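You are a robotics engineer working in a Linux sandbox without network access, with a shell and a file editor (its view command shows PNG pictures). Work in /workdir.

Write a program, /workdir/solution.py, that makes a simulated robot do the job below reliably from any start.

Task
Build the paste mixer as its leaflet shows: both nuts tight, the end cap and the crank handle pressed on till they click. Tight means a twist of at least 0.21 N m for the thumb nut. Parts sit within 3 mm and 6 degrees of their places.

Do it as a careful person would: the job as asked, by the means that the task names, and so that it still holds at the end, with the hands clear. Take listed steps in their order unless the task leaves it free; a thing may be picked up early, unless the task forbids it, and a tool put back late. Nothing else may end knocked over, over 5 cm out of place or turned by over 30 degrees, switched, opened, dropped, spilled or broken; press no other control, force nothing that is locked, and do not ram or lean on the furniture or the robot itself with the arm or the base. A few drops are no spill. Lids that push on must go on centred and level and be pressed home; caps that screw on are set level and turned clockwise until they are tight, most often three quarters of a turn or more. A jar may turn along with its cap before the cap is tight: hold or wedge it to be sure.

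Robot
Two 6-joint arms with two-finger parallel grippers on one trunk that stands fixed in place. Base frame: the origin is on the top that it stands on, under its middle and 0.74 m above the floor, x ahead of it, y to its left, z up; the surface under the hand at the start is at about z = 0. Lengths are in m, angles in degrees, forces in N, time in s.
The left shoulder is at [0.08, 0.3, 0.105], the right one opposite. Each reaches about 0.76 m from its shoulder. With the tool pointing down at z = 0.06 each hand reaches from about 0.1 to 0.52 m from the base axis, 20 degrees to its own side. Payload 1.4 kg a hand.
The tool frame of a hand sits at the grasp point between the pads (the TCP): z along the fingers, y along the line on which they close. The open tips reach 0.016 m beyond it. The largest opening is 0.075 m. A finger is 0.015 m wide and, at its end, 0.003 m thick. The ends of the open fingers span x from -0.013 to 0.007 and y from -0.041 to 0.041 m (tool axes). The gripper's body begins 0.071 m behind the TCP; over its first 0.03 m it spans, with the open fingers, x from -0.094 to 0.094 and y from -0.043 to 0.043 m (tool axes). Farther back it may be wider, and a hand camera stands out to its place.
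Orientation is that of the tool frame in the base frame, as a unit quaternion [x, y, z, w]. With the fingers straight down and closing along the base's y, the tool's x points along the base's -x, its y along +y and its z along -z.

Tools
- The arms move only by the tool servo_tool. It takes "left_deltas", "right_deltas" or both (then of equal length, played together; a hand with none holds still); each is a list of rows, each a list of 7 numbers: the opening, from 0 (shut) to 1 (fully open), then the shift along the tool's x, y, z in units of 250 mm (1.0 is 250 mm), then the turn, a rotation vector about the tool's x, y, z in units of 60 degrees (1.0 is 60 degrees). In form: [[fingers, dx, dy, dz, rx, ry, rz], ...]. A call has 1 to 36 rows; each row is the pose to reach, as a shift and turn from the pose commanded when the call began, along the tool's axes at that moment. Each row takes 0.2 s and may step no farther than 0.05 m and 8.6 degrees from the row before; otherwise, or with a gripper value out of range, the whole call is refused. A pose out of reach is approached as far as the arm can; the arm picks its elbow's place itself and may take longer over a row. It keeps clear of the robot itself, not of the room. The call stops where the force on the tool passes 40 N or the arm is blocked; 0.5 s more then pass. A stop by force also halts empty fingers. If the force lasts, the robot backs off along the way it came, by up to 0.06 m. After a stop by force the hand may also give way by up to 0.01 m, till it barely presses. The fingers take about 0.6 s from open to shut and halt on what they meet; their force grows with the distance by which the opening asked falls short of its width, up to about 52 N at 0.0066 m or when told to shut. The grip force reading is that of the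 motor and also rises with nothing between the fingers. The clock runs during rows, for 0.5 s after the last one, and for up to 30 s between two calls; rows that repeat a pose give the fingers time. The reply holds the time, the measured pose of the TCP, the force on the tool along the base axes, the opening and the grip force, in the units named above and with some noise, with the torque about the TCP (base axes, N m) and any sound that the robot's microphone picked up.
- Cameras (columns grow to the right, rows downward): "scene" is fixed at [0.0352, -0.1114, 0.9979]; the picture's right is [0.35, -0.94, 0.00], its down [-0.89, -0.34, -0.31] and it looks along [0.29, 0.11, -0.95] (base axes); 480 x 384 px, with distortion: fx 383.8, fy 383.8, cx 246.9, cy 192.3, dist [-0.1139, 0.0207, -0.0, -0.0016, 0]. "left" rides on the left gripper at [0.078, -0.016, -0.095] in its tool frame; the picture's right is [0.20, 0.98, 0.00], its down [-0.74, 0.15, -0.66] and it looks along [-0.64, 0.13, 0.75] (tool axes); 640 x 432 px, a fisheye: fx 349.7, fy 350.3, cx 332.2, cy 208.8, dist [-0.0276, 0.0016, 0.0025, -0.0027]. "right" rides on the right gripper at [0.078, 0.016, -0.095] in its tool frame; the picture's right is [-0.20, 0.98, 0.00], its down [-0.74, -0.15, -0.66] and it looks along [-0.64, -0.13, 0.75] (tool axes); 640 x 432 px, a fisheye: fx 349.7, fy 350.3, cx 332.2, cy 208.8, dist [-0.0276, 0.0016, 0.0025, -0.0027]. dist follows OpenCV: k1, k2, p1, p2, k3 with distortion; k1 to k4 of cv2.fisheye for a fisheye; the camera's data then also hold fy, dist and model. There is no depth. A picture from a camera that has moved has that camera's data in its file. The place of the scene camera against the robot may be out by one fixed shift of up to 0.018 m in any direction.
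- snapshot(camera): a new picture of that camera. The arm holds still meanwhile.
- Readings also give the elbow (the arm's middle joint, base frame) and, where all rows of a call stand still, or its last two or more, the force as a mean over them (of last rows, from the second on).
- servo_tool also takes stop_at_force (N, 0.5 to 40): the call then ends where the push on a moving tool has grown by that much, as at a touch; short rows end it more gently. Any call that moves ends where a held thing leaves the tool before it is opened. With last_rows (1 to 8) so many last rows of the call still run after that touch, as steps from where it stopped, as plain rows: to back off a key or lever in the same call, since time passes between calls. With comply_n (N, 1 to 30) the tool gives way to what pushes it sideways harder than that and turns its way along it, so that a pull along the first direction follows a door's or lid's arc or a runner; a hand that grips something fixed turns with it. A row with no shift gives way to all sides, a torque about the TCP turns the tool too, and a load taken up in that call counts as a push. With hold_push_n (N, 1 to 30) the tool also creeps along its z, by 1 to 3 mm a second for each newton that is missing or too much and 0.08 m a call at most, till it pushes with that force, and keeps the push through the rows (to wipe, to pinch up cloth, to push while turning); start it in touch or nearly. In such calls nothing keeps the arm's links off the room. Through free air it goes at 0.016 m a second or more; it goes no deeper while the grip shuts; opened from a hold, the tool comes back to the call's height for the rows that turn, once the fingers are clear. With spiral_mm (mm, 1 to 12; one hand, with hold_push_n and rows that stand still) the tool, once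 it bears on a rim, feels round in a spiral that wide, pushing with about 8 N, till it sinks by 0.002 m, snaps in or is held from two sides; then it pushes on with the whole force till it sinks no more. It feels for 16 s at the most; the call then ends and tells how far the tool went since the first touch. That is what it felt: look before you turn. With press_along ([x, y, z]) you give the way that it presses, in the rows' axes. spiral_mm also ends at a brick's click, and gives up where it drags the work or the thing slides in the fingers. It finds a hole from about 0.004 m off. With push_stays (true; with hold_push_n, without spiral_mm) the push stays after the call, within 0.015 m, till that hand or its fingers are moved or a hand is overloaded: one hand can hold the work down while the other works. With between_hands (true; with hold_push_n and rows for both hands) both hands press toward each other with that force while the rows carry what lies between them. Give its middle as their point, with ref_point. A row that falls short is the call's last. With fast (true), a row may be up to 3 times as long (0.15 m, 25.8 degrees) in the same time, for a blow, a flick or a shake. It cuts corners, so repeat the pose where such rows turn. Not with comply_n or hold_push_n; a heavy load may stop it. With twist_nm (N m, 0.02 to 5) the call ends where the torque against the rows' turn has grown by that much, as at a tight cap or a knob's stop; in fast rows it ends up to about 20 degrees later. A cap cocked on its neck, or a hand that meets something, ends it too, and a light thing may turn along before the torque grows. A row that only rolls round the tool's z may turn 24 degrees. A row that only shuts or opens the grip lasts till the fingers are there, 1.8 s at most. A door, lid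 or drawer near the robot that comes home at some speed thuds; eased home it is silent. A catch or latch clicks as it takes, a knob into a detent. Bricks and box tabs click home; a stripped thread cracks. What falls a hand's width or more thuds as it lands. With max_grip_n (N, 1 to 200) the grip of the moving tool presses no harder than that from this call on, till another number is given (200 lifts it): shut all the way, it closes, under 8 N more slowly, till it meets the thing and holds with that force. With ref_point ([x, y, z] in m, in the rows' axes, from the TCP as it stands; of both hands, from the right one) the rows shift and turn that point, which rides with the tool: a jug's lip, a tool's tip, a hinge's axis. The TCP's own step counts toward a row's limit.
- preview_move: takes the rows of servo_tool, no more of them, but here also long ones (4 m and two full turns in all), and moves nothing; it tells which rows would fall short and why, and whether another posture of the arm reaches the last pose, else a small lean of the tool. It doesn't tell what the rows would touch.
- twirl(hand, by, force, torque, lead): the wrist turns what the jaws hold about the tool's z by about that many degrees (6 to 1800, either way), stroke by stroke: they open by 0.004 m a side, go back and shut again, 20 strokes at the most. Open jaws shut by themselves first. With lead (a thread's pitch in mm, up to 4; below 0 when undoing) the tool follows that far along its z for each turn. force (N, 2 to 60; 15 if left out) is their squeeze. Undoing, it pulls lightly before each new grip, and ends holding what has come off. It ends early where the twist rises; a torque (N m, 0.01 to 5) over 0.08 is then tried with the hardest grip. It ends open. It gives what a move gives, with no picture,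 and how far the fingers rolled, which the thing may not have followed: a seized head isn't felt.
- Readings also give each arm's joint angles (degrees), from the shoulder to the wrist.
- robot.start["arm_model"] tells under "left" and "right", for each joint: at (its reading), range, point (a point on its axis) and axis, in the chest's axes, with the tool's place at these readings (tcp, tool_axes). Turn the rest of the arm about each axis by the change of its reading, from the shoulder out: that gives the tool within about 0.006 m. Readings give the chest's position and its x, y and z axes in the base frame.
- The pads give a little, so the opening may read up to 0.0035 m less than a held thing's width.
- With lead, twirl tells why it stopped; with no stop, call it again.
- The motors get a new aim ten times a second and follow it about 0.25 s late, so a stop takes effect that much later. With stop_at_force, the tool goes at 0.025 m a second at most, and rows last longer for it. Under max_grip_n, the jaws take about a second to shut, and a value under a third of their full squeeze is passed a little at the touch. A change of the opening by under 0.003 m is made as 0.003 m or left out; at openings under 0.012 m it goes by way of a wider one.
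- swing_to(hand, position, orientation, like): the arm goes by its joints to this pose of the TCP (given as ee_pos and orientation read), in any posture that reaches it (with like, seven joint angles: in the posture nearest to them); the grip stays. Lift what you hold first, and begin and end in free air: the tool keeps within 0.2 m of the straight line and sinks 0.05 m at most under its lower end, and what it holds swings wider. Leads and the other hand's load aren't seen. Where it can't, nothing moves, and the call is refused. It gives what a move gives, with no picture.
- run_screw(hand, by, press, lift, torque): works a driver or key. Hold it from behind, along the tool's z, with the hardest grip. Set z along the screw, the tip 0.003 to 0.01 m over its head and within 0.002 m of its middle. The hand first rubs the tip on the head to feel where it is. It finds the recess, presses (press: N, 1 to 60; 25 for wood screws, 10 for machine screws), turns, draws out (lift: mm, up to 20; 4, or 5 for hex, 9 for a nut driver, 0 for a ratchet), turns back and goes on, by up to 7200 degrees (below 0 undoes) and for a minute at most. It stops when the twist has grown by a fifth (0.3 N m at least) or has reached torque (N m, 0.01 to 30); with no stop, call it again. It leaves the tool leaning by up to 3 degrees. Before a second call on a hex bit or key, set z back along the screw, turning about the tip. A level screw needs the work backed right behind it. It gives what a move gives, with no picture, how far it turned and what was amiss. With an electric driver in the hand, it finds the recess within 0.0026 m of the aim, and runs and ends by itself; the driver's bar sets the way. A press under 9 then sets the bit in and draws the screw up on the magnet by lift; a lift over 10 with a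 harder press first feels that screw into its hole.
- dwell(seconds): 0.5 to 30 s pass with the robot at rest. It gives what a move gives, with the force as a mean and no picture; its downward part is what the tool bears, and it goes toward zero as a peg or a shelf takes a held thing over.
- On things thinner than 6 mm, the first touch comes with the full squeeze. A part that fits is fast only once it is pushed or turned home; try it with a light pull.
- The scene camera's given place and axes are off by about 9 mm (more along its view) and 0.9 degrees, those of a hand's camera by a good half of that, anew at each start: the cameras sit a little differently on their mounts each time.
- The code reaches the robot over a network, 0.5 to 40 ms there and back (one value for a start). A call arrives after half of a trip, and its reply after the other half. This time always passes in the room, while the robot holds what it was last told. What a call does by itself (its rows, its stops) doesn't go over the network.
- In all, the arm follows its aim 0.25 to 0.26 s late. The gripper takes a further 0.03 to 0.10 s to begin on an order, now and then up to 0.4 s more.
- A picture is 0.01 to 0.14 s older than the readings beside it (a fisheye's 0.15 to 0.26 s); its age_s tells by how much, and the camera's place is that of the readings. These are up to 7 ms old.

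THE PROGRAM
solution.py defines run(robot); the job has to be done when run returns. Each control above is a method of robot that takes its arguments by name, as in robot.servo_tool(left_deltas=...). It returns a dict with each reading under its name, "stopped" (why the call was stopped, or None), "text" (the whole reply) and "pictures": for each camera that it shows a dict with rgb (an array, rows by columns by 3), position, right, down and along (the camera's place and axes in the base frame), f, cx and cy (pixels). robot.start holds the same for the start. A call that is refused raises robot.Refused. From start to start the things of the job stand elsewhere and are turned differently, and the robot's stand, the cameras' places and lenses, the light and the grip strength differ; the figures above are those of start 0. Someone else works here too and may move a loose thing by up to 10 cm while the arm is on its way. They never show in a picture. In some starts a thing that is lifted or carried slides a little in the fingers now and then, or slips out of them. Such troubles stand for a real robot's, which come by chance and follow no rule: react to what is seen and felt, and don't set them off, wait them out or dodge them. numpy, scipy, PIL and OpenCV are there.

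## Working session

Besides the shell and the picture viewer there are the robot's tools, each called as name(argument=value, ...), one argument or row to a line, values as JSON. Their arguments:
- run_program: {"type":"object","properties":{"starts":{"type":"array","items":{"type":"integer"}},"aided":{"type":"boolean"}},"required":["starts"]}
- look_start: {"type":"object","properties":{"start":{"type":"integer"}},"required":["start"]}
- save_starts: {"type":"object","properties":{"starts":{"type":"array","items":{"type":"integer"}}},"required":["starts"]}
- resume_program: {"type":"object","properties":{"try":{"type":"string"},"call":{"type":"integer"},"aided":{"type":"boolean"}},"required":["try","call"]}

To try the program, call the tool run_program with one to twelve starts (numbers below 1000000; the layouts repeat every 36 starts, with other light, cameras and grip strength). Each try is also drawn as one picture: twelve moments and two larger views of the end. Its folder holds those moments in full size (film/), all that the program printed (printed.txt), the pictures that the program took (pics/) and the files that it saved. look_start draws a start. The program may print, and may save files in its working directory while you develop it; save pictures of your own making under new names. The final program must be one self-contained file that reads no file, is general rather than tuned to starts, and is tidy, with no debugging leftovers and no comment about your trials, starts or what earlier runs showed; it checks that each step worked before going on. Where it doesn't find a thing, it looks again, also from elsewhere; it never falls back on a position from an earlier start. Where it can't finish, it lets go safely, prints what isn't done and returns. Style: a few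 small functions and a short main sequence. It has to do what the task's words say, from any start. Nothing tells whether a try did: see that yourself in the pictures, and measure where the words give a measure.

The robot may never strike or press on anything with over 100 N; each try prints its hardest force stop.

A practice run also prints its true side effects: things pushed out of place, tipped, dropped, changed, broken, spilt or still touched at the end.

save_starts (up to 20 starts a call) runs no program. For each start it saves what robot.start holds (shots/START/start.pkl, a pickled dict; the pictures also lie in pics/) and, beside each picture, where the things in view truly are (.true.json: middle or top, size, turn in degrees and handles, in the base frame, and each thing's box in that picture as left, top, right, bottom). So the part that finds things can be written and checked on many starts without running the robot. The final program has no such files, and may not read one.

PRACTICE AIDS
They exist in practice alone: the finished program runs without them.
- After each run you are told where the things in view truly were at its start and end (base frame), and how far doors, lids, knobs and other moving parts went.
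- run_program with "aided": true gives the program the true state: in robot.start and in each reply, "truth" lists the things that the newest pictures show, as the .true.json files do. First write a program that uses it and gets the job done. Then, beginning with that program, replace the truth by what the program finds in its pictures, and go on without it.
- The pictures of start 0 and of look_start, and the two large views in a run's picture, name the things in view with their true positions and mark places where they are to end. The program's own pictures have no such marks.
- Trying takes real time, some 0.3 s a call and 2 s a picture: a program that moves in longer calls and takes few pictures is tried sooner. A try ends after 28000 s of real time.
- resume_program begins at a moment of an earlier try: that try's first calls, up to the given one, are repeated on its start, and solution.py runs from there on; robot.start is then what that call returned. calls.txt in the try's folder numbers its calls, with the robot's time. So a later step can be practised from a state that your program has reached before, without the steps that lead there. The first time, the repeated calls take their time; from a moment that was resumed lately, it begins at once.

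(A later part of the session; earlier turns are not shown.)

```bash
cd /workdir && cat src/60_motion.py src/65_plan.py
```

```text
# ---------------------------------------------------------------- moving

WIDEST = 75 * MM
ROW_UNITS, ROW_LIMITS = spread(250, 60), np.array([45 * MM, 8.2 * DEG])


def hand_balls(width):
    """Balls (x, y, z, radius) that cover the hand with its camera, in the tool frame."""
    balls = [[x, y, -84 - x / 14, 24 - x / 42] for x in (-6, -32, -58, -84) for y in (-33, 0, 33)]
    balls += [[-44, 0, -125, 44], [86, 12, -105, 23], [86, -12, -105, 23]]
    balls += [[x, 0, -115, 18] for x in (10, 35, 60)]
    for z in (14.5, 10, 5, -1, -8, -16, -25, -35, -46, -58):
        back, front, face, thick = (np.interp(z, FINGER[:, 0], column) for column in FINGER.T[1:])
        across = np.linspace(back + thick / 2, front - thick / 2, int((front - back) / max(5, 0.9 * thick)) + 1)
        balls += [[x, side * (width / MM / 2 + face + thick / 2), z, thick * 0.55] for x in across for side in (1, -1)]
    return np.array(balls) * MM


def arm_balls(q):
    """Centres of balls that cover the elbow, the wrist and the motor that stands out from it."""
    points, axes, _ = chain(q)
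    return np.concatenate([points[..., 2:5, :], points[..., 4:, :] - [[0.04], [0.07]] * axes[..., 4:5, :]], -2)


def room(world, points, radii, ignore=()):
    """The least gap between each set of balls and the table or any body."""
    gaps = points[..., 2].copy()
    for body in world.bodies:
        if body.known and body not in ignore:
            local = moved(inv(body.pose), points)
            near = (np.abs(local - body.middle) - body.size / 2).max(-1) < radii + 20 * MM
            for solid in body.solids if near.any() else []:
                gaps[near] = np.minimum(gaps[near], solid.gap(local[near]))
    return np.minimum((gaps - radii).min(-1), 20 * MM)


def through(points):
    """Closely spaced joint angles along straight legs."""
    legs = [np.linspace(a, b, int(norm((b - a) * [3, 3, 3, 2, 2, 1]) / (5 * DEG)) + 2)[1:] for a, b in zip(points, points[1:])]
    return np.vstack([points[0], *legs])


def thinned(path):
    """As few of the poses as the limits for one row allow."""
    kept = [path[0]]
    for here, beyond in zip(path[1:], path[2:]):
        if (norm(to_twist(inv(kept[-1]) @ beyond).reshape(2, 3), axis=1) > ROW_LIMITS).any():
            kept.append(here)
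    return np.array(kept[1:] + [path[-1]])


class Arm(Rig):
    """Moves one arm. Poses are true ones, in the base frame; aim is the pose last commanded, as the motors read."""

    def __init__(self, world, robot, side):
        super().__init__(world, side)
        self.robot, self.opening, self.load, self.blocked = robot, WIDEST, None, []
        self.mirror = np.array([self.sign, 1, 1, 1, self.sign, self.sign])
        self.read(robot.start)
        self.aim, self.lead, self.adrift = forward(self.reading), np.zeros(6), False

    def read(self, reply):
        tool = pose(reply[self.side + "_ee_pos"], Rotation.from_quat(reply[self.side + "_orientation"]).as_matrix())
        self.reply, self.reading, self.width = reply, inverse(inv(self.root) @ tool), reply[self.side + "_grip_width"]
        self.assume(self.reading, self.width)

    def ask(self, control, **arguments):
        try:
            reply = control(**arguments)
        except self.robot.Refused as refusal:
            raise Setback(str(refusal))
        self.world.clicks += any(sound in str(reply.get("heard")) for sound in ("snap", "click"))
        return reply

    def snap(self):
        """Pictures are a little older than the readings, so the arm comes to rest first."""
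        self.read(self.ask(self.robot.dwell, seconds=0.5))
        self.view = View(self, self.ask(self.robot.snapshot, camera=self.side)["pictures"][self.side])
        return self.view

    def play(self, path, **options):
        """Sends poses as rows. Returns why the arm stopped early, if it did."""
        for poses in np.array_split(path, -(-len(path) // 36)):
            rows = np.c_[np.full(len(poses), self.opening / WIDEST), to_twist(inv(self.aim) @ poses) / ROW_UNITS]
            self.read(self.ask(self.robot.servo_tool, **{self.side + "_deltas": rows.tolist()}, **options))
            if self.reply["stopped"] or "out of reach" in self.reply["text"]:
                self.aim, self.adrift = forward(self.reading), True
                return self.reply["stopped"] or "out of reach"
            self.aim = poses[-1]
        return None

    def follow(self, points, **options):
        return self.play(thinned(forward(through([inverse(self.aim), *points]))), **options)

    def room(self, T, width=None, ignore=(), laden=True):
        balls = hand_balls(max(self.width, self.opening) if width is None else width)
        if self.load and laden:
            points = moved(self.load.local, np.vstack([solid.points for solid in self.load.solids]))
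            balls = np.vstack([balls, np.pad(points[::len(points) // 150 + 1], ((0, 0), (0, 1)))])
        joints = moved(self.foot.pose, arm_balls(inverse(inv(self.foot.pose) @ T)))
        points, radii = np.concatenate([moved(T, balls[:, :3]), joints], -2), np.r_[balls[:, 3], 60 * MM, [42 * MM] * 4]
        return room(self.world, points, radii, (self.hand, *self.fingers, self.load, *ignore))

    def route(self, goal):
        """Joint angles to pass on a free way to the goal; the detour grows until there is one."""
        start = inverse(self.aim)
        gaps = lambda q: np.minimum(self.room(self.pose_at(q)), 12 * MM + 0.2 * fold(q))
        ends = gaps(np.array([start, goal]))
        for detour in np.linspace(0, 1, 250) ** 0.7:
            shares = np.array([[RANDOM.uniform(0, 0.4)], [RANDOM.uniform(0.6, 1)]])
            sideways = RANDOM.normal([0, -40, -10, 0, 0, 0], [15, 20, 25, 20, 15, 15], (2, 6)) * DEG
            points = [start, *np.clip(start + shares * (goal - start) + detour * sideways, LOW + DEG, HIGH - DEG), goal]
            path = through(points)
            places = forward(path)[:, :3, 3]
            away = norm(places[:, None] - places[[0, -1]], axis=2)
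            if (gaps(path) > np.minimum((ends - MM + 0.15 * away).min(1), 12 * MM)).all():
                return points[1:]
        raise Setback("no free way for the arm")

    def travel(self, goal):
        self.lead = np.zeros(6)
        self.get_clear()
        stopped = self.follow(self.route(goal))
        if stopped:
            raise Setback(stopped)
        if self.adrift:
            T = self.root @ self.aim
            note("drift", show(inv(self.aim) @ forward(self.reading)))  #DEV
            self.read(self.ask(self.robot.swing_to, hand=self.side, like=self.reply[self.side + "_joint angles"],
                               position=T[:3, 3].tolist(), orientation=Rotation.from_matrix(T[:3, :3]).as_quat().tolist()))
            note("after", show(inv(self.aim) @ forward(self.reading)))  #DEV
            self.adrift = False
        self.expect_free()

    def expect_free(self):
        if self.lag > 9 * MM:
            self.lead = np.zeros(6)
            self.blocked.append(self.hand.pose)
            self.glide(rise(5 * MM) @ self.hand.pose)
            raise Setback("something is in the arm's way")

    def glide(self, *poses, opening=None, pace=10 * MM, **options):
        """Sets the fingers, then moves the hand along straight lines through the poses, by so much a row at most."""
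        path = [self.aim]
        if opening is not None:
            path, self.opening = 2 * path, min(opening, WIDEST)
        for T in poses:
            start, goal = path[-1], forward(np.clip(self.reading_for(T) + self.lead, LOW, HIGH))
            twist = to_twist(inv(start) @ goal)
            count = int(max(norm(twist[:3]) / pace, norm(twist[3:]) / ROW_LIMITS[1] / (3 if options.get("fast") else 1))) + 1
            path += list(start @ from_twist(np.outer(np.arange(1, count + 1) / count, twist)))
        return self.play(np.array(path[1:]), **options)

    def leaning(self, T, force):
        """The pose to make for, so that the hand exerts a force while something holds it at T."""
        q = self.reading_for(T)
        return self.pose_at(q + lead_for(q, force))

    def lift(self, height, **options):
        """Raises the hand by so much, or as far as the arm reaches."""
        poses = rise(np.linspace(0, height, 9)) @ self.hand.pose
        reached = np.cumprod(slack(self.reading_for(poses)) > DEG)
        self.glide(poses[max(reached.sum() - 1, 0)], pace=15 * MM, **options)

    def get_clear(self):
        """Raises the hand, and what it holds, off the posts and out from between things."""
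        heights = np.arange(0, 131, 10) * MM
        gaps = np.minimum(self.room(rise(heights) @ self.hand.pose), 12 * MM)
        passable = np.cumprod(gaps > min(gaps[0], 3 * MM) - 3 * MM)
        height = heights[np.where(passable, gaps - 0.01 * heights, -np.inf).argmax()]
        if height:
            self.lift(height)

    def settle(self, T, within):
        """Goes to the pose and leads the command until friction leaves the hand close enough, seen from above."""
        for _ in range(7):
            self.glide(T)
            if norm((self.hand.pose - T)[:3, 3] * [1, 1, 0.4]) < within or self.lag > 6.5 * MM:
                break
            self.lead = np.clip(self.lead + 0.5 * (self.reading_for(T) - self.reading), -1.5 * DEG, 1.5 * DEG)

    def park(self):
        goal = np.radians([25, -40, 112, 84, 0, 0]) * self.mirror
        if norm(goal - self.reading) > 5 * DEG:
            self.travel(goal)

    @property
    def lag(self):
        return norm((self.aim - forward(self.reading))[:3, 3])

    @property
    def empty(self):
        return self.width < 1.8 * MM

    @property
    def pads(self):
        return self.hand.pose @ pose(PAD)

    @property
    def other(self):
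        return next(arm for arm in self.world.arms if arm is not self)
# ---------------------------------------------------------------- choosing grips

TIPS = np.array([[7.3, 0, 15.7], [-3.8, 0, 15.7], [-16, 0, 2]]) * MM
GRIPS = {"long sleeve": (20, 41), "short sleeve": (20, 17), "bush": (18, 8.4), "drive gear": (18, 33),
         "small gear": (20, 19.2), "nut": (29.5, 10.5), "cap": (18, 9.7), "beater": (11, 73), "handle": (22, 20),
         "crank": (22, 8.4), "deck": (54, 1), "cover": (44, 1), "bowl": (17, 36)}


def pointing(place, azimuth, tilt):
    """Hand poses with the pads at a place; the fingers lean from straight down toward the azimuth."""
    return pose(place, turn(2, azimuth) @ turn(1, -tilt) @ np.diag([-1.0, 1, -1])) @ pose(-PAD)


def grips(part, T):
    """Ways to hold the part where it rests at T, as hand poses in the part's frame, and how poor each is."""
    width, height = np.array(GRIPS[part.name]) * MM
    tilts, around = np.radians(np.arange(-40, 61, 5))[:, None], np.radians(np.arange(0, 360, 15))
    if lies(T):
        along = heading(T[:3, 2]) + np.array([0, np.pi])
        rolls = T @ spin(np.radians([0, -20, 20])) @ inv(T)
        hands = rolls[:, None, None] @ pointing(moved(T, height * UP)[0], along, tilts)
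    elif part.name == "bowl":
        wall = pose([0, 53 * MM, height], turn(0, -17 * DEG))
        hands = (T @ spin(around) @ wall)[:, None, None] @ pointing(0 * UP, np.array([0, np.pi]), tilts[4:17:2])
    elif part.name in ("deck", "cover", "crank"):
        places = [[x * MM, 0, height + z * MM] for x in ((4, 14) if part.name == "crank" else range(-45, 46, 15))
                  for z in ((0,) if part.name == "crank" else (0, 6))]
        hands = T @ pointing(np.array(places)[:, None, None], np.array([0, np.pi]), tilts[2:19:2])
    else:
        hands = T @ pointing(height * UP, around, tilts[2::2])
    hands = hands.reshape(-1, 4, 4)
    pad = moved(hands, PAD)[:, 0, 2]
    tip = moved(hands, TIPS)[..., 2].min(1)
    roll = np.abs(hands[:, 2, 1]) * lies(T)
    held = inv(T) @ rise(np.maximum(pad - 7.2 * MM, 1.2 * MM + roll * (width / 2 + 7 * MM)) - tip) @ hands
    place = moved(held, PAD)[:, 0]
    cost = (np.arccos(-held[:, 2, 2].clip(-1, 1)) / (45 * DEG)) ** 2 + 10 * roll
    if part.name in ("deck", "cover"):
        cost += (place[:, 0] / (35 * MM)) ** 2 + place[:, 2] / (8 * MM)
    if part.name == "crank":
        cost += place[:, 0] / (15 * MM)
    return held, cost


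def strain(arm, T, lifts):
    """How awkward it is for the arm to hold the hand at each pose and at the given heights above it."""
    q = arm.reading_for(rise(np.array(lifts))[:, None] @ T)
    spare = slack(q).min(0)
    cost = 0.5 * np.exp(-spare / (8 * DEG)) + ((q[0, :, 4:] / np.radians([60, 150])) ** 2).sum(1)
    return np.where(spare > DEG, cost + 8 * (spare < 4 * DEG) + np.exp(-fold(q).min(0) / (10 * MM)), np.inf)


def crowding(arm, T, width, ignore):
    """How close the hand comes to other things on its way down to each pose."""
    gap = arm.room(rise(np.array([3, 18, 38]) * MM)[:, None] @ T, width, (arm.other.hand, *arm.other.fingers, *ignore), False)
    cost = 3 * np.exp(-gap / (3.5 * MM)).sum(0) + 8 * (gap.min(0) < 2.5 * MM)
    for blocked in arm.blocked if len(T) else []:
        cost += 8 * np.exp(-np.sum((to_twist(inv(blocked) @ T) / spread(25, 25)) ** 2, 1))
    return np.where(gap.min(0) > 0, cost, np.inf)


def best_carry(arm, part, T, goals, lift, held=None):
    """The cheapest way for an arm to take the part from T to one of the goals: cost, grip and goal."""
    width = GRIPS[part.name][0] * MM
    if held is None:
        held, cost = grips(part, T)
        cost += strain(arm, T @ held, [0, 40 * MM])
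        good = np.argsort(cost)[:min(np.isfinite(cost).sum(), 200)]
        held, cost = held[good], cost[good] + crowding(arm, T @ held[good], width + 11 * MM, [part])
    else:
        held, cost = held[None], np.zeros(1)
    hands = (goals[:, None] @ held).reshape(-1, 4, 4)
    cost = np.tile(cost, len(goals)) + strain(arm, hands, [-10 * MM, lift + 10 * MM])
    order = np.argsort(cost)[:np.isfinite(cost).sum()]
    for batch in np.array_split(order[:900], range(60, min(len(order), 900), 60)):
        total = cost[batch] + crowding(arm, hands[batch], width + 7 * MM, [part])
        if np.isfinite(total).any():
            goal, grip = divmod(batch[total.argmin()], len(held))
            return total.min(), held[grip], goals[goal]
    return np.inf, None, None


def resting_places(part, count):
    """Poses for the part on bare table, well clear of everything else."""
    world = part.world
    free = cv2.distanceTransform(np.uint8(world.area & ~taken(part)), cv2.DIST_L2, 5) * CELL
    cells = np.argwhere((free > 35 * MM) & (np.abs(MAP_X[:, None] - 0.32) < 0.18) & (np.abs(MAP_Y - 0.05) < 0.5))
    cells = cells[RANDOM.integers(len(cells), size=10 * count)]
    places = pose(np.c_[MAP_X[cells[:, 0]], MAP_Y[cells[:, 1]], 0 * cells[:, 0]], turn(2, RANDOM.uniform(0, 7, len(cells))))
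    rests = np.array([rest for k, rest in enumerate(RESTS[part.name]) if k == 0 or lies(rest) and lies(part.pose)])
    places = places @ rests[RANDOM.integers(len(rests), size=len(places))]
    cells = np.int32((moved(places, part.solids[0].points[::9])[..., :2] - [MAP_X[0], MAP_Y[0]]) / CELL)
    return places[free[cells[..., 0], cells[..., 1]].min(1) > 22 * MM][:count]


def plan_carry(part, goals, lift):
    """Arm, grip and goal for the next carry, and whether the goal is just a stop on the table."""
    arms, T = part.world.arms, part.pose
    plans = [(*best_carry(arm, part, T, goals, lift), arm, False) for arm in arms]
    for k, stop in enumerate(resting_places(part, 80)):
        if min(plan[0] for plan in plans) < 5 + k / 6:
            break
        stops = stop @ spin(np.arange(8 if part.name in ROUND and not lies(stop) else 1) * np.pi / 4)
        first = min(((*best_carry(arm, part, T, stops, 30 * MM), arm) for arm in arms), key=lambda plan: plan[0])
        if np.isfinite(first[0]):
            second = min(best_carry(arm, part, stop, goals, lift)[0] for arm in arms)
            plans.append((0.4 * first[0] + min(second, 30) + 2, *first[1:], True))
    cost, held, goal, arm, stop = min(plans, key=lambda plan: plan[0])
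    note("plan", part.name, arm.side, "cost %.1f" % cost, "stop" if stop else "", len(plans), "tilt", None if held is None else round(np.arccos(-held[2, 2]) / DEG))  #DEV
    if not np.isfinite(cost):
        raise Setback("no grip reaches the " + part.name)
    return arm, held, goal, stop


def plan_stroke(nut, seat):
    """The arm and the hand poses, about the upright nut, of the best clockwise stroke."""
    plans = []
    for arm in nut.world.arms:
        for tilt in range(0, 51, 5):
            held = pointing(11.5 * MM * UP, np.radians(np.arange(360, -360, -10)), tilt * DEG)
            cost = strain(arm, seat.pose @ held, [0, 35 * MM]) + crowding(arm, seat.pose @ held, 46 * MM, [nut]) / 4
            cost[1:][np.abs(np.diff(arm.reading_for(seat.pose @ held)[:, 5])) > 1] = np.inf
            for count in range(5, 22, 2):
                means = np.lib.stride_tricks.sliding_window_view(cost, count).mean(1)
                plans.append((means.min() + (tilt / 30) ** 2 + 50 / count, arm, held[means.argmin():][:count:2]))
    cost, arm, held = min(plans, key=lambda plan: plan[0])
    note("stroke", arm.side, "cost %.1f" % cost, "tilt", round(np.arccos(-held[0, 2, 2]) / DEG), "degrees", 20 * len(held) - 20)  #DEV
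    if not np.isfinite(cost):
        raise Setback("no hand can turn the nut")
    return arm, held


def plan_press(part):
    """The arm and the hand pose that best set the shut fingertips on top of the part."""
    top = moved(part.pose, part.size[2] * UP)[0]
    if part.name == "handle":
        top -= 4 * MM * part.parent.pose[:3, 0]
    hands = pointing(top, np.radians(np.arange(0, 360, 15)), np.radians(np.arange(10, 51, 5))[:, None]).reshape(-1, 4, 4)
    hands[:, :3, 3] += top - moved(hands, TIPS[0])[:, 0]
    plans = []
    for arm in part.world.arms:
        cost = strain(arm, hands, [-15 * MM, 25 * MM]) + crowding(arm, hands, 30 * MM, [part])
        cost += [(norm(lead_for(q, 25 * UP)[3:]) / (6 * DEG)) ** 2 for q in arm.reading_for(hands)]
        plans.append((cost.min(), arm, hands[cost.argmin()]))
    cost, arm, T = min(plans, key=lambda plan: plan[0])
    note("press", arm.side, "cost %.1f" % cost, "tilt", round(np.arccos(-T[2, 2]) / DEG), lead_for(arm.reading_for(T), -25 * UP) / DEG)  #DEV
    if not np.isfinite(cost):
        raise Setback("no hand can press the " + part.name)
    return arm, T
```

```bash
cd /workdir && cat src/70_look.py src/90_main.py
```

```text
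# ---------------------------------------------------------------- looking

SWEEP = ([(yaw, -35, 108, 84, 0, 0) for yaw in (25, 0, -25, -50)]
         + [(yaw, -25, 100, 84, 25, -90) for yaw in (-25, 5, 35, 65, 95)]
         + [(yaw, 12, 70, 80, -25, 90) for yaw in (20, 0, -20, -40, -60)]
         + [(yaw, -15, 95, 84, -20, 100) for yaw in (-65, -90)])


def sweep(arm, earlier=()):
    """Pictures of the whole table from high above, but for those taken earlier."""
    views = []
    arm.other.park()
    arm.opening = 20 * MM
    for degrees in SWEEP:
        goal = np.radians(degrees) * arm.mirror
        fresh = all(view.arm is not arm or norm(view.reading - goal) > 10 * DEG for view in earlier)
        if fresh and arm.room(arm.pose_at(goal)) > 19 * MM:
            arm.travel(goal)
            views.append(arm.snap())
    arm.park()
    return views


def sight_fingers(arm):
    """Finds how the camera sits on the hand, from the fingers against the wall."""
    arm.follow([np.radians([0, 5, 70, 75, 0, 0]), np.radians([-10, -40, 90, 50, 0, 0]) * arm.mirror])
    for opening in (75, 50, 28):
        arm.glide(opening=opening * MM)
        view = arm.snap()
        shares = [match(view, finger)[0] for finger in arm.fingers]
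        note("fingers", np.round(shares, 2))  #DEV
    arm.park()


def add_obstacle(world, solids, T=np.eye(4)):
    obstacle = Body(world, "obstacle", solids, known=True)
    obstacle.local = T
    return obstacle


def landmark(body, views, doubt, near=None):
    """Finds a large thing that lies across in front of the robot."""
    for T in [T for T in guesses(body, views, near) if abs(T[0, 0]) < 0.6][:3]:
        saved = body.world.saved()
        lay(body, T @ spin(np.pi * (T[1, 0] > 0)), doubt, 5)
        shares = [match(view, body)[0] for view in best_views(body, views, 20)]
        note(body.name, np.round(shares, 2))  #DEV
        if np.median(shares[:8]) > 0.6:
            return
        body.world.restore(saved)
    raise Setback("the %s is nowhere to be seen" % body.name)


def side_wall(views, nearest):
    """How far to the left the dark line runs where table and wall meet."""
    strip = cv2.GaussianBlur(top_view(views, 0)[np.abs(MAP_X - 0.35) < 0.2, :, 0], (0, 0), 2)
    profile = np.median(cv2.erode(strip, np.ones((1, 5))), 0)
    return max(nearest, MAP_Y[np.where(np.abs(MAP_Y - nearest - 0.1) < 0.1, profile, np.inf).argmin()])


def map_clutter(world, views):
    """Notes whatever else of wood or copper stands about."""
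    plan = top_view(views, 12 * MM)
    brown = np.uint8((likeness(plan[..., 1:], (tone(WOOD) - tone(GREY))[1:]) > 0.75) & ~taken(world.arms[0].hand))
    tall = cv2.morphologyEx(brown, cv2.MORPH_OPEN, np.ones((13, 13)))
    for mask, height in ((tall, 100), (brown & ~cv2.dilate(tall, np.ones((9, 9))), 12)):
        for contour in cv2.findContours(mask, cv2.RETR_EXTERNAL, cv2.CHAIN_APPROX_SIMPLE)[0]:
            if np.ptp(contour, axis=0).max() * CELL > 45 * MM:
                add_obstacle(world, [Solid(GLOSS, [0, height], (contour[:, 0, ::-1] * CELL + [MAP_X[0], MAP_Y[0]]) / MM)])


def survey(world):
    """Calibrates both arms on the mixer's base, then finds the walls and the parts."""
    add_obstacle(world, [lathe(GLOSS, [0, 60, 61, 600], [110, 110, 60, 60])])
    wall = add_obstacle(world, WALL, pose([0.3, 0.5, 0]) @ spin(np.pi / 2))
    for arm in world.arms:
        add_obstacle(world, [Solid(GLOSS, [0, 20], box(76, 204)), Solid(GLOSS, [20, 160], disc(100))], rise(-0.105) @ arm.root)
        sight_fingers(arm)
    views = [view for arm in world.arms for view in sweep(arm)]
    base, leaflet = world.all("base")[0], world.all("leaflet")[0]
    landmark(base, views, 15)
    base.fitted = True
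    landmark(leaflet, views, 30, base.centre + [0.3, 0, 0])
    left = side_wall(views, leaflet.centre[1] + 0.5)
    wall.local[1, 3], world.area = left - 0.01, (MAP_Y < left - 0.03) & (MAP_Y > left - 1.13)
    add_obstacle(world, WALL, pose([leaflet.centre[0] + 0.1, 0, 0]))
    world.now()
    views += sweep(world.arms[0], views)
    for body in world.bodies:
        if not body.known:
            locate(body, views)
    map_clutter(world, views)
    world.now()


def look(arm):
    """Takes a picture and matches the mixer, which may have been nudged. Returns the matched share."""
    mixer = [body for body in arm.world.bodies if body.name in FRAMEWORK and body.fitted]
    view = arm.snap()
    in_sight = sum(Outline(view, body).length for body in mixer) > 200
    share = track(view, mixer, spread([3, 3, 0], [0, 0, 1.5]), enough=0.5 * in_sight)
    return share if in_sight else 1.0


def viewpoints(arm, place, distance, steepest=10, flattest=60):
    """Joint angles from which the camera has a free sight of a place, the nearest first."""
    count = 3000
    T = pointing(0 * UP, RANDOM.uniform(-np.pi, np.pi, count), RANDOM.uniform(-35, 45, count) * DEG)
    T = T @ spin(RANDOM.uniform(-50, 50, count) * DEG, 0)
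    eye, spot = np.moveaxis(moved(T @ arm.camera.local, np.array([0 * UP, distance * unit(np.array([0, -0.27, 1]))])), 1, 0)
    T[:, :3, 3] += place - spot
    q, slope = arm.reading_for(T), np.arccos((eye - spot)[:, 2] / distance) / DEG
    good = np.flatnonzero((slack(q) > 3 * DEG) & (fold(q) > 0) & (slope > steepest) & (slope < flattest))[:150]
    good = good[arm.room(T[good]) > 15 * MM]
    good = good[np.argsort(norm(q[good] - arm.reading, axis=1))]
    return q[good], (place + eye - spot)[good]


def views_of(arm, place, distance, count, ignore=(), **slopes):
    """Pictures of a place from different sides."""
    views, (options, eyes) = [], viewpoints(arm, place, distance, **slopes)
    while len(views) < count and len(options):
        apart = 0.0
        if backdrop(arm.world, eyes[0], place[None], (arm.hand, *arm.fingers, *ignore))[0][0]:
            arm.other.park()
            arm.travel(options[0])
            views.append(arm.snap())
            apart = 0.5 * distance
        others = norm(eyes - eyes[0], axis=1) > apart
        options, eyes = options[others], eyes[others]
    return views


def find_mixer(arm):
    base = arm.world.all("base")[0]
    views = views_of(arm, base.centre * [1, 1, 0], 0.36, 4, arm.world.bodies, flattest=45)
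    try:
        landmark(base, views, 15, base.centre)
    finally:
        arm.world.now()


def find(part):
    """Looks for a part that is not where it was thought: near that place, behind the stand, then all over."""
    world, before = part.world, part.centre
    places = [before * [1, 1, 0]] if part.known else []
    places += [stand.centre * [1, 1, 0] + [0.07, 0, 0] for stand in world.all("stand") if stand.known]
    part.known = part.fitted = False
    for place in places:
        arm = world.arms[int(place[1] < 0)]
        arm.other.park()
        views = views_of(arm, place + 20 * MM * UP, 0.26, 3, flattest=40)
        if views and locate(part, views, place):
            break
    else:
        locate(part, [view for arm in world.arms for view in sweep(arm)])
    world.now()
    if not part.known:
        raise Setback("the %s is nowhere to be seen" % part.name)
    part.trusted = norm(part.centre - before) < 6 * MM
# ---------------------------------------------------------------- the job

def steps(world):
    """The leaflet: each part, how it goes on, and where."""
    base, deck, drive, crank = (world.all(name)[0] for name in ("base", "deck", "drive gear", "crank"))
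    for x in (-POST, POST):
        yield "long sleeve", fit, Seat(base, x, 16, 115)
    yield "bowl", fit, Seat(base, 0, 16, 10)
    yield "deck", fit, Seat(base, 0, 72, 59, ways=1)
    yield "bush", fit, Seat(deck, PIN, 6, 20)
    for x, phase in ((-BEARING, 0), (BEARING, 15)):
        yield "beater", fit, Seat(deck, x, -50, 56, ways=12, phase=phase)
    yield "drive gear", fit, Seat(deck, PIN, 14, 12, ways=4)
    for beater in sorted(world.all("beater"), key=lambda body: norm(body.centre - drive.centre)):
        yield "small gear", fit, Seat(beater, 0, 64, 16, ways=4)
    for x in (-POST, POST):
        yield "short sleeve", fit, Seat(base, x, 78, 53)
    yield "cover", fit, Seat(base, 0, 108, 47, ways=1)
    for x in (-POST, POST):
        yield "nut", screw_on, Seat(base, x, 113, 18)
    drive.recast(max(drive.pose @ spin(np.arange(4) * np.pi / 2), key=lambda T: T[:3, 0] @ base.pose[:3, 0]))
    yield "crank", fit, Seat(drive, 0, 49, 20, ways=1)
    yield "cap", press_on, Seat(drive, 0, 59, 10)
    yield "handle", press_on, Seat(crank, THROW, 10, 20)


def free_hands(world):
    """Puts down what a hand still holds, or looks for it if it has fallen."""
    for arm in world.arms:
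        part = arm.load
        if part and arm.empty:
            arm.load = None
            part.attach(world)
            find(part)
        elif part:
            stop = best_carry(arm, part, None, resting_places(part, 150), 30 * MM, inv(part.local))[2]
            if stop is None:
                raise Setback("there is nowhere to put the " + part.name)
            set_down(arm, stop)


def persist(action, *arguments, tries=6):
    """Does something, afresh after each setback. Tells whether it got done."""
    for _ in range(tries):
        try:
            action(*arguments)
            return True
        except Setback as trouble:
            print("Setback:", trouble)
            note("SETBACK", trouble)  #DEV
    return False


def install(world, name, skill, seat):
    """One step of the leaflet, with the nearest loose part of its kind unless one is on the seat already."""
    free_hands(world)
    if not (seat.part and seat.part.fitted):
        loose = [body for body in world.all(name) if not body.fitted]
        seat.part = min(loose, key=lambda body: (not body.known, norm(body.centre - seat.pose[:3, 3])))
    if not seat.part.known:
        find(seat.part)
    skill(seat.part, seat)


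def withdraw(world):
    free_hands(world)
    for arm in world.arms:
        arm.park()


def assemble(world):
    """Returns what is left undone, if anything."""
    first = resume(world)  #DEV
    if first < 0 and not persist(survey, world, tries=1):
        return "everything"
    for k, (name, skill, seat) in enumerate(steps(world)):
        if k < first: continue  #DEV
        checkpoint(world, k, name)  #DEV
        if not persist(install, world, name, skill, seat):
            return "the %s and all that follows it" % name
    return None


def run(robot):
    world = World()
    for side in ("left", "right"):
        Arm(world, robot, side)
    for name, solids in SHAPES.items():
        for _ in range(1 + (name in PAIRS)):
            Body(world, name, solids)
    undone = assemble(world)
    persist(withdraw, world)
    print("Not done: %s." % undone if undone else "The paste mixer is built.")
```

```bash
cd /workdir && cat src/80_skills.py; ls dev; cat dev/sum.py dev/st.sh dev/build.py
```

```text
# ---------------------------------------------------------------- handling

TIGHT = 0.33
TWISTS = {"small gear": [0, -5, 5, -12, 12, -21, 21, -31, 31, -41, 41], "crank": [0, -3, 3, -7, 7, -14, 14, -22, 22]}


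class Seat:
    """Where a part belongs on another one (mm), how far it slides down to there, and how many turns of it fit."""

    def __init__(self, parent, x, z, depth, ways=24, phase=0):
        self.parent, self.depth, self.ways, self.part = parent, depth * MM, ways, None
        self.local, self.clicks = pose([x * MM, 0, z * MM], turn(2, phase * DEG)), parent.world.clicks

    @property
    def pose(self):
        return self.parent.pose @ self.local

    @property
    def clicked(self):
        return self.parent.world.clicks > self.clicks

    def turns(self):
        return self.pose @ spin(np.arange(self.ways) * 2 * np.pi / self.ways)

    def offset(self, part):
        return (inv(self.pose) @ part.pose)[:3, 3]

    def hand(self, part, height, twist=0.0):
        """The hand's pose that holds the part so high above the seat."""
        return self.pose @ rise(height) @ spin(twist) @ inv(part.local)


def sight_square(view, gear):
    """Tells by the square of a gear which of its teeth is which."""
    def score(T):
        gear.local = inv(gear.parent.pose) @ T
        outline = Outline(view, gear, [SQUARES[gear.name]])
        if not outline.length:
            return 0.0
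        at, apart = outline.placed(np.zeros(6))[0], 2 * outline.across
        return likeness(view.tones([at - apart]) - view.tones([at + apart]), outline.steps).mean()
    before, options = gear.local, toothwise(gear, gear.pose)
    scores = [score(T) for T in options]
    gear.local = before
    note("  square", ["%.2f" % s for s in scores], err(gear))  #DEV
    gear.recast(options[np.argmax(scores)])


def approach(arm, part, held):
    """Brings the open fingers round the part, looking at it on the way down."""
    arm.other.park()
    arm.opening = (GRIPS[part.name][0] + 11) * MM
    arm.travel(arm.reading_for(rise(40 * MM) @ part.pose @ held))
    for height, doubt, least in ((35 * MM, 3, 0.4), (12 * MM, 1, 0.2)):
        arm.glide(rise(height) @ part.pose @ held)
        arm.expect_free()
        look(arm)
        part.loosen(spread([doubt, doubt, 0], [0, 0, doubt * (part.name not in ROUND or lies(part.pose))]), pose(part.centre))
        share = match(arm.view, part, 0.4)[0]
        note("  seen %.2f" % share)  #DEV
        if share < least and not part.trusted:
            arm.lift(40 * MM - height)
            find(part)
            raise Setback("the %s was not where it had been seen" % part.name)
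    arm.settle(rise(2 * MM) @ part.pose @ held, 1.0 * MM)
    arm.glide(part.pose @ held)
    arm.expect_free()
    look(arm)
    match(arm.view, part)


def pick(arm, part, held):
    """Grips the part, which the pads draw to their middle, and lifts it."""
    approach(arm, part, held)
    grip = part.pose @ held
    if part.name in TEETH:
        sight_square(arm.view, part)
    expected = inv(grip) @ part.pose
    part.attach(arm.hand)
    arm.load, part.fitted, part.trusted = part, False, False
    arm.glide(opening=0, max_grip_n=200)
    note("gripped", part.name, "width %.1f" % (arm.width / MM), "off", show(expected @ inv(part.local))[:3], err(part))  #DEV
    part.loosen(spread([1, 3, 1], [2, 2, 2]), arm.pads)
    part.tie(arm.hand, arm.hand.pose @ expected, spread([99, 0.5, 99], [3, 99, 9]), arm.pads)
    if part.name == "bowl":
        part.local = expected
    arm.lift(40 * MM)
    check_load(arm)


def check_load(arm):
    """Checks that the part is still in the fingers and looks how. Returns how well the mixer matched."""
    part = arm.load
    before = part.local  #DEV
    mixer = look(arm)
    if arm.empty:
        raise Setback("the %s is not in the fingers" % part.name)
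    if part.name == "beater":
        edgewise = arm.width > 8.4 * MM
        part.recast(part.pose @ spin(wrapped(heading(part.local[1]) + edgewise * np.pi / 4, np.pi / 2)))
    part.loosen(spread(0.2, 0.4), arm.pads)
    share = 1 if part.name == "bowl" else track(arm.view, [part], spread([3, 0.3, 3], [1, 8, 1]), arm.pads)
    note("  held %.2f" % share, show(pose(-PAD) @ part.local @ inv(before) @ pose(PAD)), "w %.1f mixer %.2f" % (arm.width / MM, mixer), err(part))  #DEV
    if share < 0.3 or arm.width > (GRIPS[part.name][0] + 3) * MM:
        raise Setback("the %s sits badly in the fingers" % part.name)
    return mixer


def line_up(arm, part, seat):
    """Brings the held part just above the mouth of its seat."""
    goal = best_carry(arm, part, None, seat.turns(), seat.depth, inv(part.local))[2]
    if goal is None:
        raise Setback("the %s cannot reach its place in this grip" % part.name)
    seat.local = inv(seat.parent.pose) @ goal
    arm.travel(arm.reading_for(seat.hand(part, seat.depth + 10 * MM)))
    for height, within in ((6 * MM, 1.2 * MM), (3 * MM, 0.6 * MM)):
        arm.glide(seat.hand(part, seat.depth + height))
        if check_load(arm) < 0.25:
            find_mixer(arm)
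            raise Setback("the mixer was not where it had been seen")
        if seat.parent.name not in FRAMEWORK:
            seat.parent.loosen(spread([0.3, 0.3, 0], 0.3))
            share = track(arm.view, [seat.parent], spread([1.5, 1.5, 0.3], [2, 2, 4 * (seat.parent.name not in ROUND)]))
            note("  parent %.2f" % share, show(seat.parent.local), err(seat.parent))  #DEV
        arm.settle(seat.hand(part, seat.depth + height), within)


def sink(arm, part, seat, twist):
    """Lowers the held part till it bears on something, and returns its height above the seat."""
    while True:
        goal = max(seat.offset(part)[2] - 8 * MM, -6 * MM)
        arm.glide(seat.hand(part, goal, twist), pace=3.5 * MM)
        height = seat.offset(part)[2]
        if height - goal > 5.5 * MM or height < 0 or arm.empty:
            note("  sunk", seat.offset(part) / MM, "twist %.0f" % (twist / DEG), arm.reply[arm.side + "_force"], err(part))  #DEV
            return height


def rub(arm, part, seat, twist):
    """Slides the held part to and fro on what it bears on, from corner to corner, till it drops."""
    height = seat.offset(part)[2]
    T = seat.hand(part, height - MM, twist)
    for angle, force in zip(np.radians([45, 233, 37, 135, 323, 127, 280, 80, 190, 0]), np.linspace(1.5, 2.5, 10)):
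        arm.glide(arm.leaning(T, seat.pose[:3, :3] @ turn(2, angle) @ [force, 0, -2]), pace=4 * MM)
        note("   rub", show(inv(seat.pose) @ part.pose))  #DEV
        if seat.offset(part)[2] < height - 2 * MM:
            return True
    return False


def ease_down(arm, part, seat, floor):
    """Lowers the held part onto its seat; where it catches, it is rubbed about, then lifted and tried afresh."""
    for tries, twist in enumerate(np.radians(TWISTS.get(part.name, [0, 0, 0, 0]))):
        if tries:
            above = seat.offset(part)[2] + 3.5 * MM
            T = seat.hand(part, above, twist)
            if slack(arm.reading_for(T)) < 0 or arm.room(T, laden=False) < -MM:
                continue
            arm.lead = np.zeros(6)
            arm.lift(4 * MM)
            part.loosen(spread([1, 0.2, 1], [1, 3, 1]), arm.pads)
            check_load(arm)
            arm.settle(seat.hand(part, above, twist), 0.8 * MM)
        while sink(arm, part, seat, twist) > floor + min(2.5 + 0.5 * tries, 4) * MM and not arm.empty:
            if not rub(arm, part, seat, twist):
                break
        else:
            return
    raise Setback("the %s does not go down" % part.name)


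def let_go(arm):
    part = arm.load
    arm.lead = np.zeros(6)
    arm.glide(arm.hand.pose)
    part.attach(arm.world)
    arm.load = None
    arm.lift(35 * MM, opening=(GRIPS[part.name][0] + 7) * MM)


def set_down(arm, T):
    """Puts the held part on the table."""
    part = arm.load
    arm.travel(arm.reading_for(rise(30 * MM) @ T @ inv(part.local)))
    for height in range(12, -7, -3):
        arm.glide(rise(height * MM) @ T @ inv(part.local))
        if (part.pose - T)[2, 3] > (height + 4) * MM:
            break
    let_go(arm)
    lay(part, T, 3, 5)
    match(arm.snap(), part)


def insert(part, seat, floor=0.0):
    """Takes the part to its seat, by way of the table if need be. Returns the arm, which still holds it."""
    for _ in range(4):
        arm, held, goal, stop = plan_carry(part, seat.turns(), seat.depth)
        pick(arm, part, held)
        if not stop:
            line_up(arm, part, seat)
            ease_down(arm, part, seat, floor)
            return arm
        set_down(arm, goal)
    raise Setback("the %s cannot be brought to its place" % part.name)


def confirm(arm, part, seat, floor=0.0):
    """Looks whether the part sits on its seat, or so high above it at most."""
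    part.attach(seat.parent)
    part.local = rise(min(floor - seat.offset(part)[2], 0)) @ part.local
    part.loosen(spread(0.5, 0.5))
    jolt = spread([1.5, 1.5, 3], [2, 2, 4 * (part.name not in ROUND)])
    look(arm)
    share = track(arm.view, [part], jolt)
    if share < 0.45:
        share = np.mean([track(view, [part], jolt) for view in views_of(arm, pivot(part, part.pose)[:3, 3], 0.24, 3, [part])] or 0)
        arm.world.now()
    note("FITTED", part.name, "%.2f" % share, show(inv(seat.pose) @ part.pose), err(part))  #DEV
    if share < 0.35 and not part.fitted:
        find(part)
        raise Setback("the %s has not stayed in its place" % part.name)
    if norm(seat.offset(part)) > floor + 8 * MM:
        raise Setback("the %s is not quite home" % part.name)
    if floor == 0:
        part.loosen(spread([0, 0, 0.5], [0.5, 0.5, 0]))
        part.tie(seat.parent, seat.pose, spread([0.6, 0.6, 0.2], [0.3, 0.3, 99]))
    part.fitted = True


def fit(part, seat, floor=0.0):
    arm = insert(part, seat, floor)
    let_go(arm)
    confirm(arm, part, seat, floor)


def fit_bowl(bowl, seat):
    """Feels for the ring on opposite sides of the bowl and leaves the bowl midway."""
    arm = insert(bowl, seat)
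    T = rise(1.5 * MM) @ arm.hand.pose
    for way in np.eye(3)[[0, 1, 0, 1]]:
        reached = []
        for side in (1, -1):
            arm.glide(arm.leaning(pose(side * 5 * MM * way) @ T, side * way), pace=5 * MM)
            reached.append((arm.hand.pose - T)[:3, 3] @ way)
            note("   ring", (arm.hand.pose - T)[:3, 3] / MM, err(bowl), seat.offset(bowl) / MM)  #DEV
        T = pose(np.mean(reached) * way) @ T
    arm.settle(T, 0.5 * MM)
    arm.glide(rise(-2.5 * MM) @ T)
    let_go(arm)
    bowl.local = seat.pose
    confirm(arm, bowl, seat)


def fit_crank(crank, seat):
    """Leaves the crank over the post, which bears it when the handle is pressed on."""
    arm = insert(crank, seat)
    angle = heading((inv(crank.pose) @ crank.world.all("base")[0].pose)[:3, 0])
    arm.glide(rise(MM) @ crank.pose @ spin(angle) @ inv(crank.local))
    seat.parent.local = seat.parent.local @ spin(heading((inv(seat.pose) @ crank.pose)[:3, 0]))
    let_go(arm)
    confirm(arm, crank, seat)


def spin_down(arm, nut, seat, held):
    """Spins the nut down in a grip that slips once it bears. Returns the twist that reads while it runs free."""
    drags = []
    for count in range(170 // (len(held) - 1)):
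        stroke = seat.pose @ rise(np.clip(seat.offset(nut)[2], 0, 8 * MM)) @ held
        if count % 4 == 0:
            arm.settle(stroke[0], 1.5 * MM)
            look(arm)
            nut.loosen(spread([0.2, 0.2, 2], 0))
            match(arm.view, nut)
        arm.glide(*stroke[1:], opening=0, max_grip_n=30, fast=True)
        drags.append(arm.reply[arm.side + "_moment"][2])
        arm.glide(*stroke[-2::-1], opening=44 * MM, fast=True)
        if drags[-1] > min(np.median(drags), 0.1) + 0.15 and seat.offset(nut)[2] < 4.5 * MM:
            break
    note("  drags", drags, seat.offset(nut) / MM, err(nut))  #DEV
    return min(np.percentile(drags, 30), 0.12)


def tighten(arm, seat, held, free):
    """Turns the nut on slowly in a firm grip. Tells whether its twist has become enough."""
    for _ in range(12):
        arm.glide(seat.pose @ held, opening=44 * MM)
        twists = [free]
        for angle in np.radians(np.arange(4, 41, 4)):
            arm.glide(seat.pose @ spin(-angle) @ held, opening=0, max_grip_n=200)
            twists.append(arm.reply[arm.side + "_moment"][2])
            note("  tighten %.2f" % twists[-1], (inverse(arm.aim) - arm.reading)[3:] / DEG, [t["yaw"] for t in D.truth if t["name"] == "thumb nut"])  #DEV
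            if np.mean(twists[-2:]) - free > TIGHT:
                return True
    return False


def screw_on(nut, seat):
    if not nut.fitted:
        fit(nut, seat, 9 * MM)
    arm, held = plan_stroke(nut, seat)
    arm.other.park()
    arm.opening = 44 * MM
    arm.travel(arm.reading_for(seat.pose @ rise(35 * MM) @ held[0]))
    tight = tighten(arm, seat, held[len(held) // 2 - 1], spin_down(arm, nut, seat, held))
    arm.glide(arm.hand.pose, rise(35 * MM) @ arm.hand.pose, opening=44 * MM)
    if not tight:
        raise Setback("the nut does not get tight")
    confirm(arm, nut, seat)


def bear_down(arm, seat):
    """Presses straight down, harder and harder, till something clicks or the hand slips."""
    T = arm.hand.pose
    for force in range(3, 40, 3):
        sunk = np.clip((arm.hand.pose - T)[2, 3], -10 * MM, 0)
        stopped = arm.glide(arm.leaning(rise(sunk) @ T, -force * UP), pace=4 * MM)
        shift = (arm.hand.pose - T)[:3, 3]
        note("  press", force, shift / MM, arm.reply[arm.side + "_force"], [(t["centre"][2], t["yaw"], t["tilt"]) for t in D.truth if t["name"] in ("crank arm", "crank handle", "end cap")])  #DEV
        if stopped or seat.clicked or norm(shift * [2, 2, 1]) > 20 * MM:
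            break
    arm.glide(arm.hand.pose)


def press_on(part, seat):
    """Starts the part on its pin, then presses it home with the shut fingers."""
    if not part.fitted:
        fit(part, seat, 3 * MM)
    if not seat.clicked:
        arm, T = plan_press(part)
        arm.other.park()
        arm.travel(arm.reading_for(rise(20 * MM) @ T))
        arm.glide(rise(8 * MM) @ T, opening=0)
        arm.settle(rise(4 * MM) @ T, 0.8 * MM)
        arm.glide(T)
        bear_down(arm, seat)
        arm.glide(rise(20 * MM) @ T)
        arm.glide(opening=30 * MM)
        part.fitted = seat.clicked
        confirm(arm, part, seat, 3 * MM)
        if not seat.clicked:
            arm.blocked.append(T)
            raise Setback("the %s has not clicked" % part.name)
an.py
balls.py
base0.py
batch.py
build.py
cal1.py
cal2.py
cal3.py
collect.py
crop.py
crop2.py
dims.py
e1.py
e2.py
e3.py
e4.py
e5.py
ed.py
fake.py
fing.py
fing2.py
fitdims.py
fitdims2.py
hooks.py
kin.py
mont.py
mv.py
off.py
sh.py
st.sh
stat.py
sum.py
sv.py
svall.sh
t1.py
t2.py
t3.py
t4.py
vis.py
"""sum.py RUNPREFIX : one-line-per-trouble summary"""
import sys,glob,re
for d in sorted(glob.glob('/workdir/runs/%s_start*'%sys.argv[1]),key=lambda d:int(d.split('start')[1])):
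    try:L=open(d+'/out.txt').read().splitlines()
    except Exception: print(d,'no out');continue
    print('##',d.split('/')[-1],L[-1]);step='';rubs={};stops=[]
    for l in L:
        if '=== STEP' in l: step=' '.join(l.split(' t ')[0].split()[3:])
        if ' rub ' in l: rubs[step]=rubs.get(step,0)+1
        if ' plan ' in l and ' stop ' in l: stops.append(step)
        if 'Traceback' in l: print('  ',step,'|',l[-330:])
        elif 'SETBACK' in l or '!!' in l or 'LIMIT' in l: print('  ',step,'|',l[:130].replace('servo_tool ',''))
    print('   last',step,'| rubs',rubs,'| relays',[s.split()[0] for s in stops])
#!/bin/bash
# st.sh RUN START STEP
awk "/=== STEP $3 /{f=1} /=== STEP $(($3+1)) /{f=0} f" /workdir/runs/$1_start$2/out.txt | sed -E 's/servo_tool //; s/; the commanded pose is now the measured one//; s/\[ /[/g'
"""build.py [stop=N] [from=runs/X:step] [extra=file]"""
import sys,glob,base64,re
o=dict(a.split('=') for a in sys.argv[1:])
s='\n\n'.join(open(f).read() for f in sorted(glob.glob('/workdir/src/*.py')))
if 'extra' in o:s+='\n'+open(o['extra']).read()
res=None
if 'from' in o:
    run,k=o['from'].split(':');call=int(re.search(r'\[(\d+)\] === STEP %s '%k,open(run+'/out.txt').read())[1])
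    res=(int(k),base64.b64encode(open(run+'/cp%02d.bin'%int(k),'rb').read()).decode(),call);print('resume',run,'call',call)
open('/workdir/solution.py','w').write(s+open('/workdir/dev/hooks.py').read()+'STOP=%s\nLIMIT=%s\nRESUME=%r\n'%(o.get('stop',99),o.get('limit',2700),res))
```

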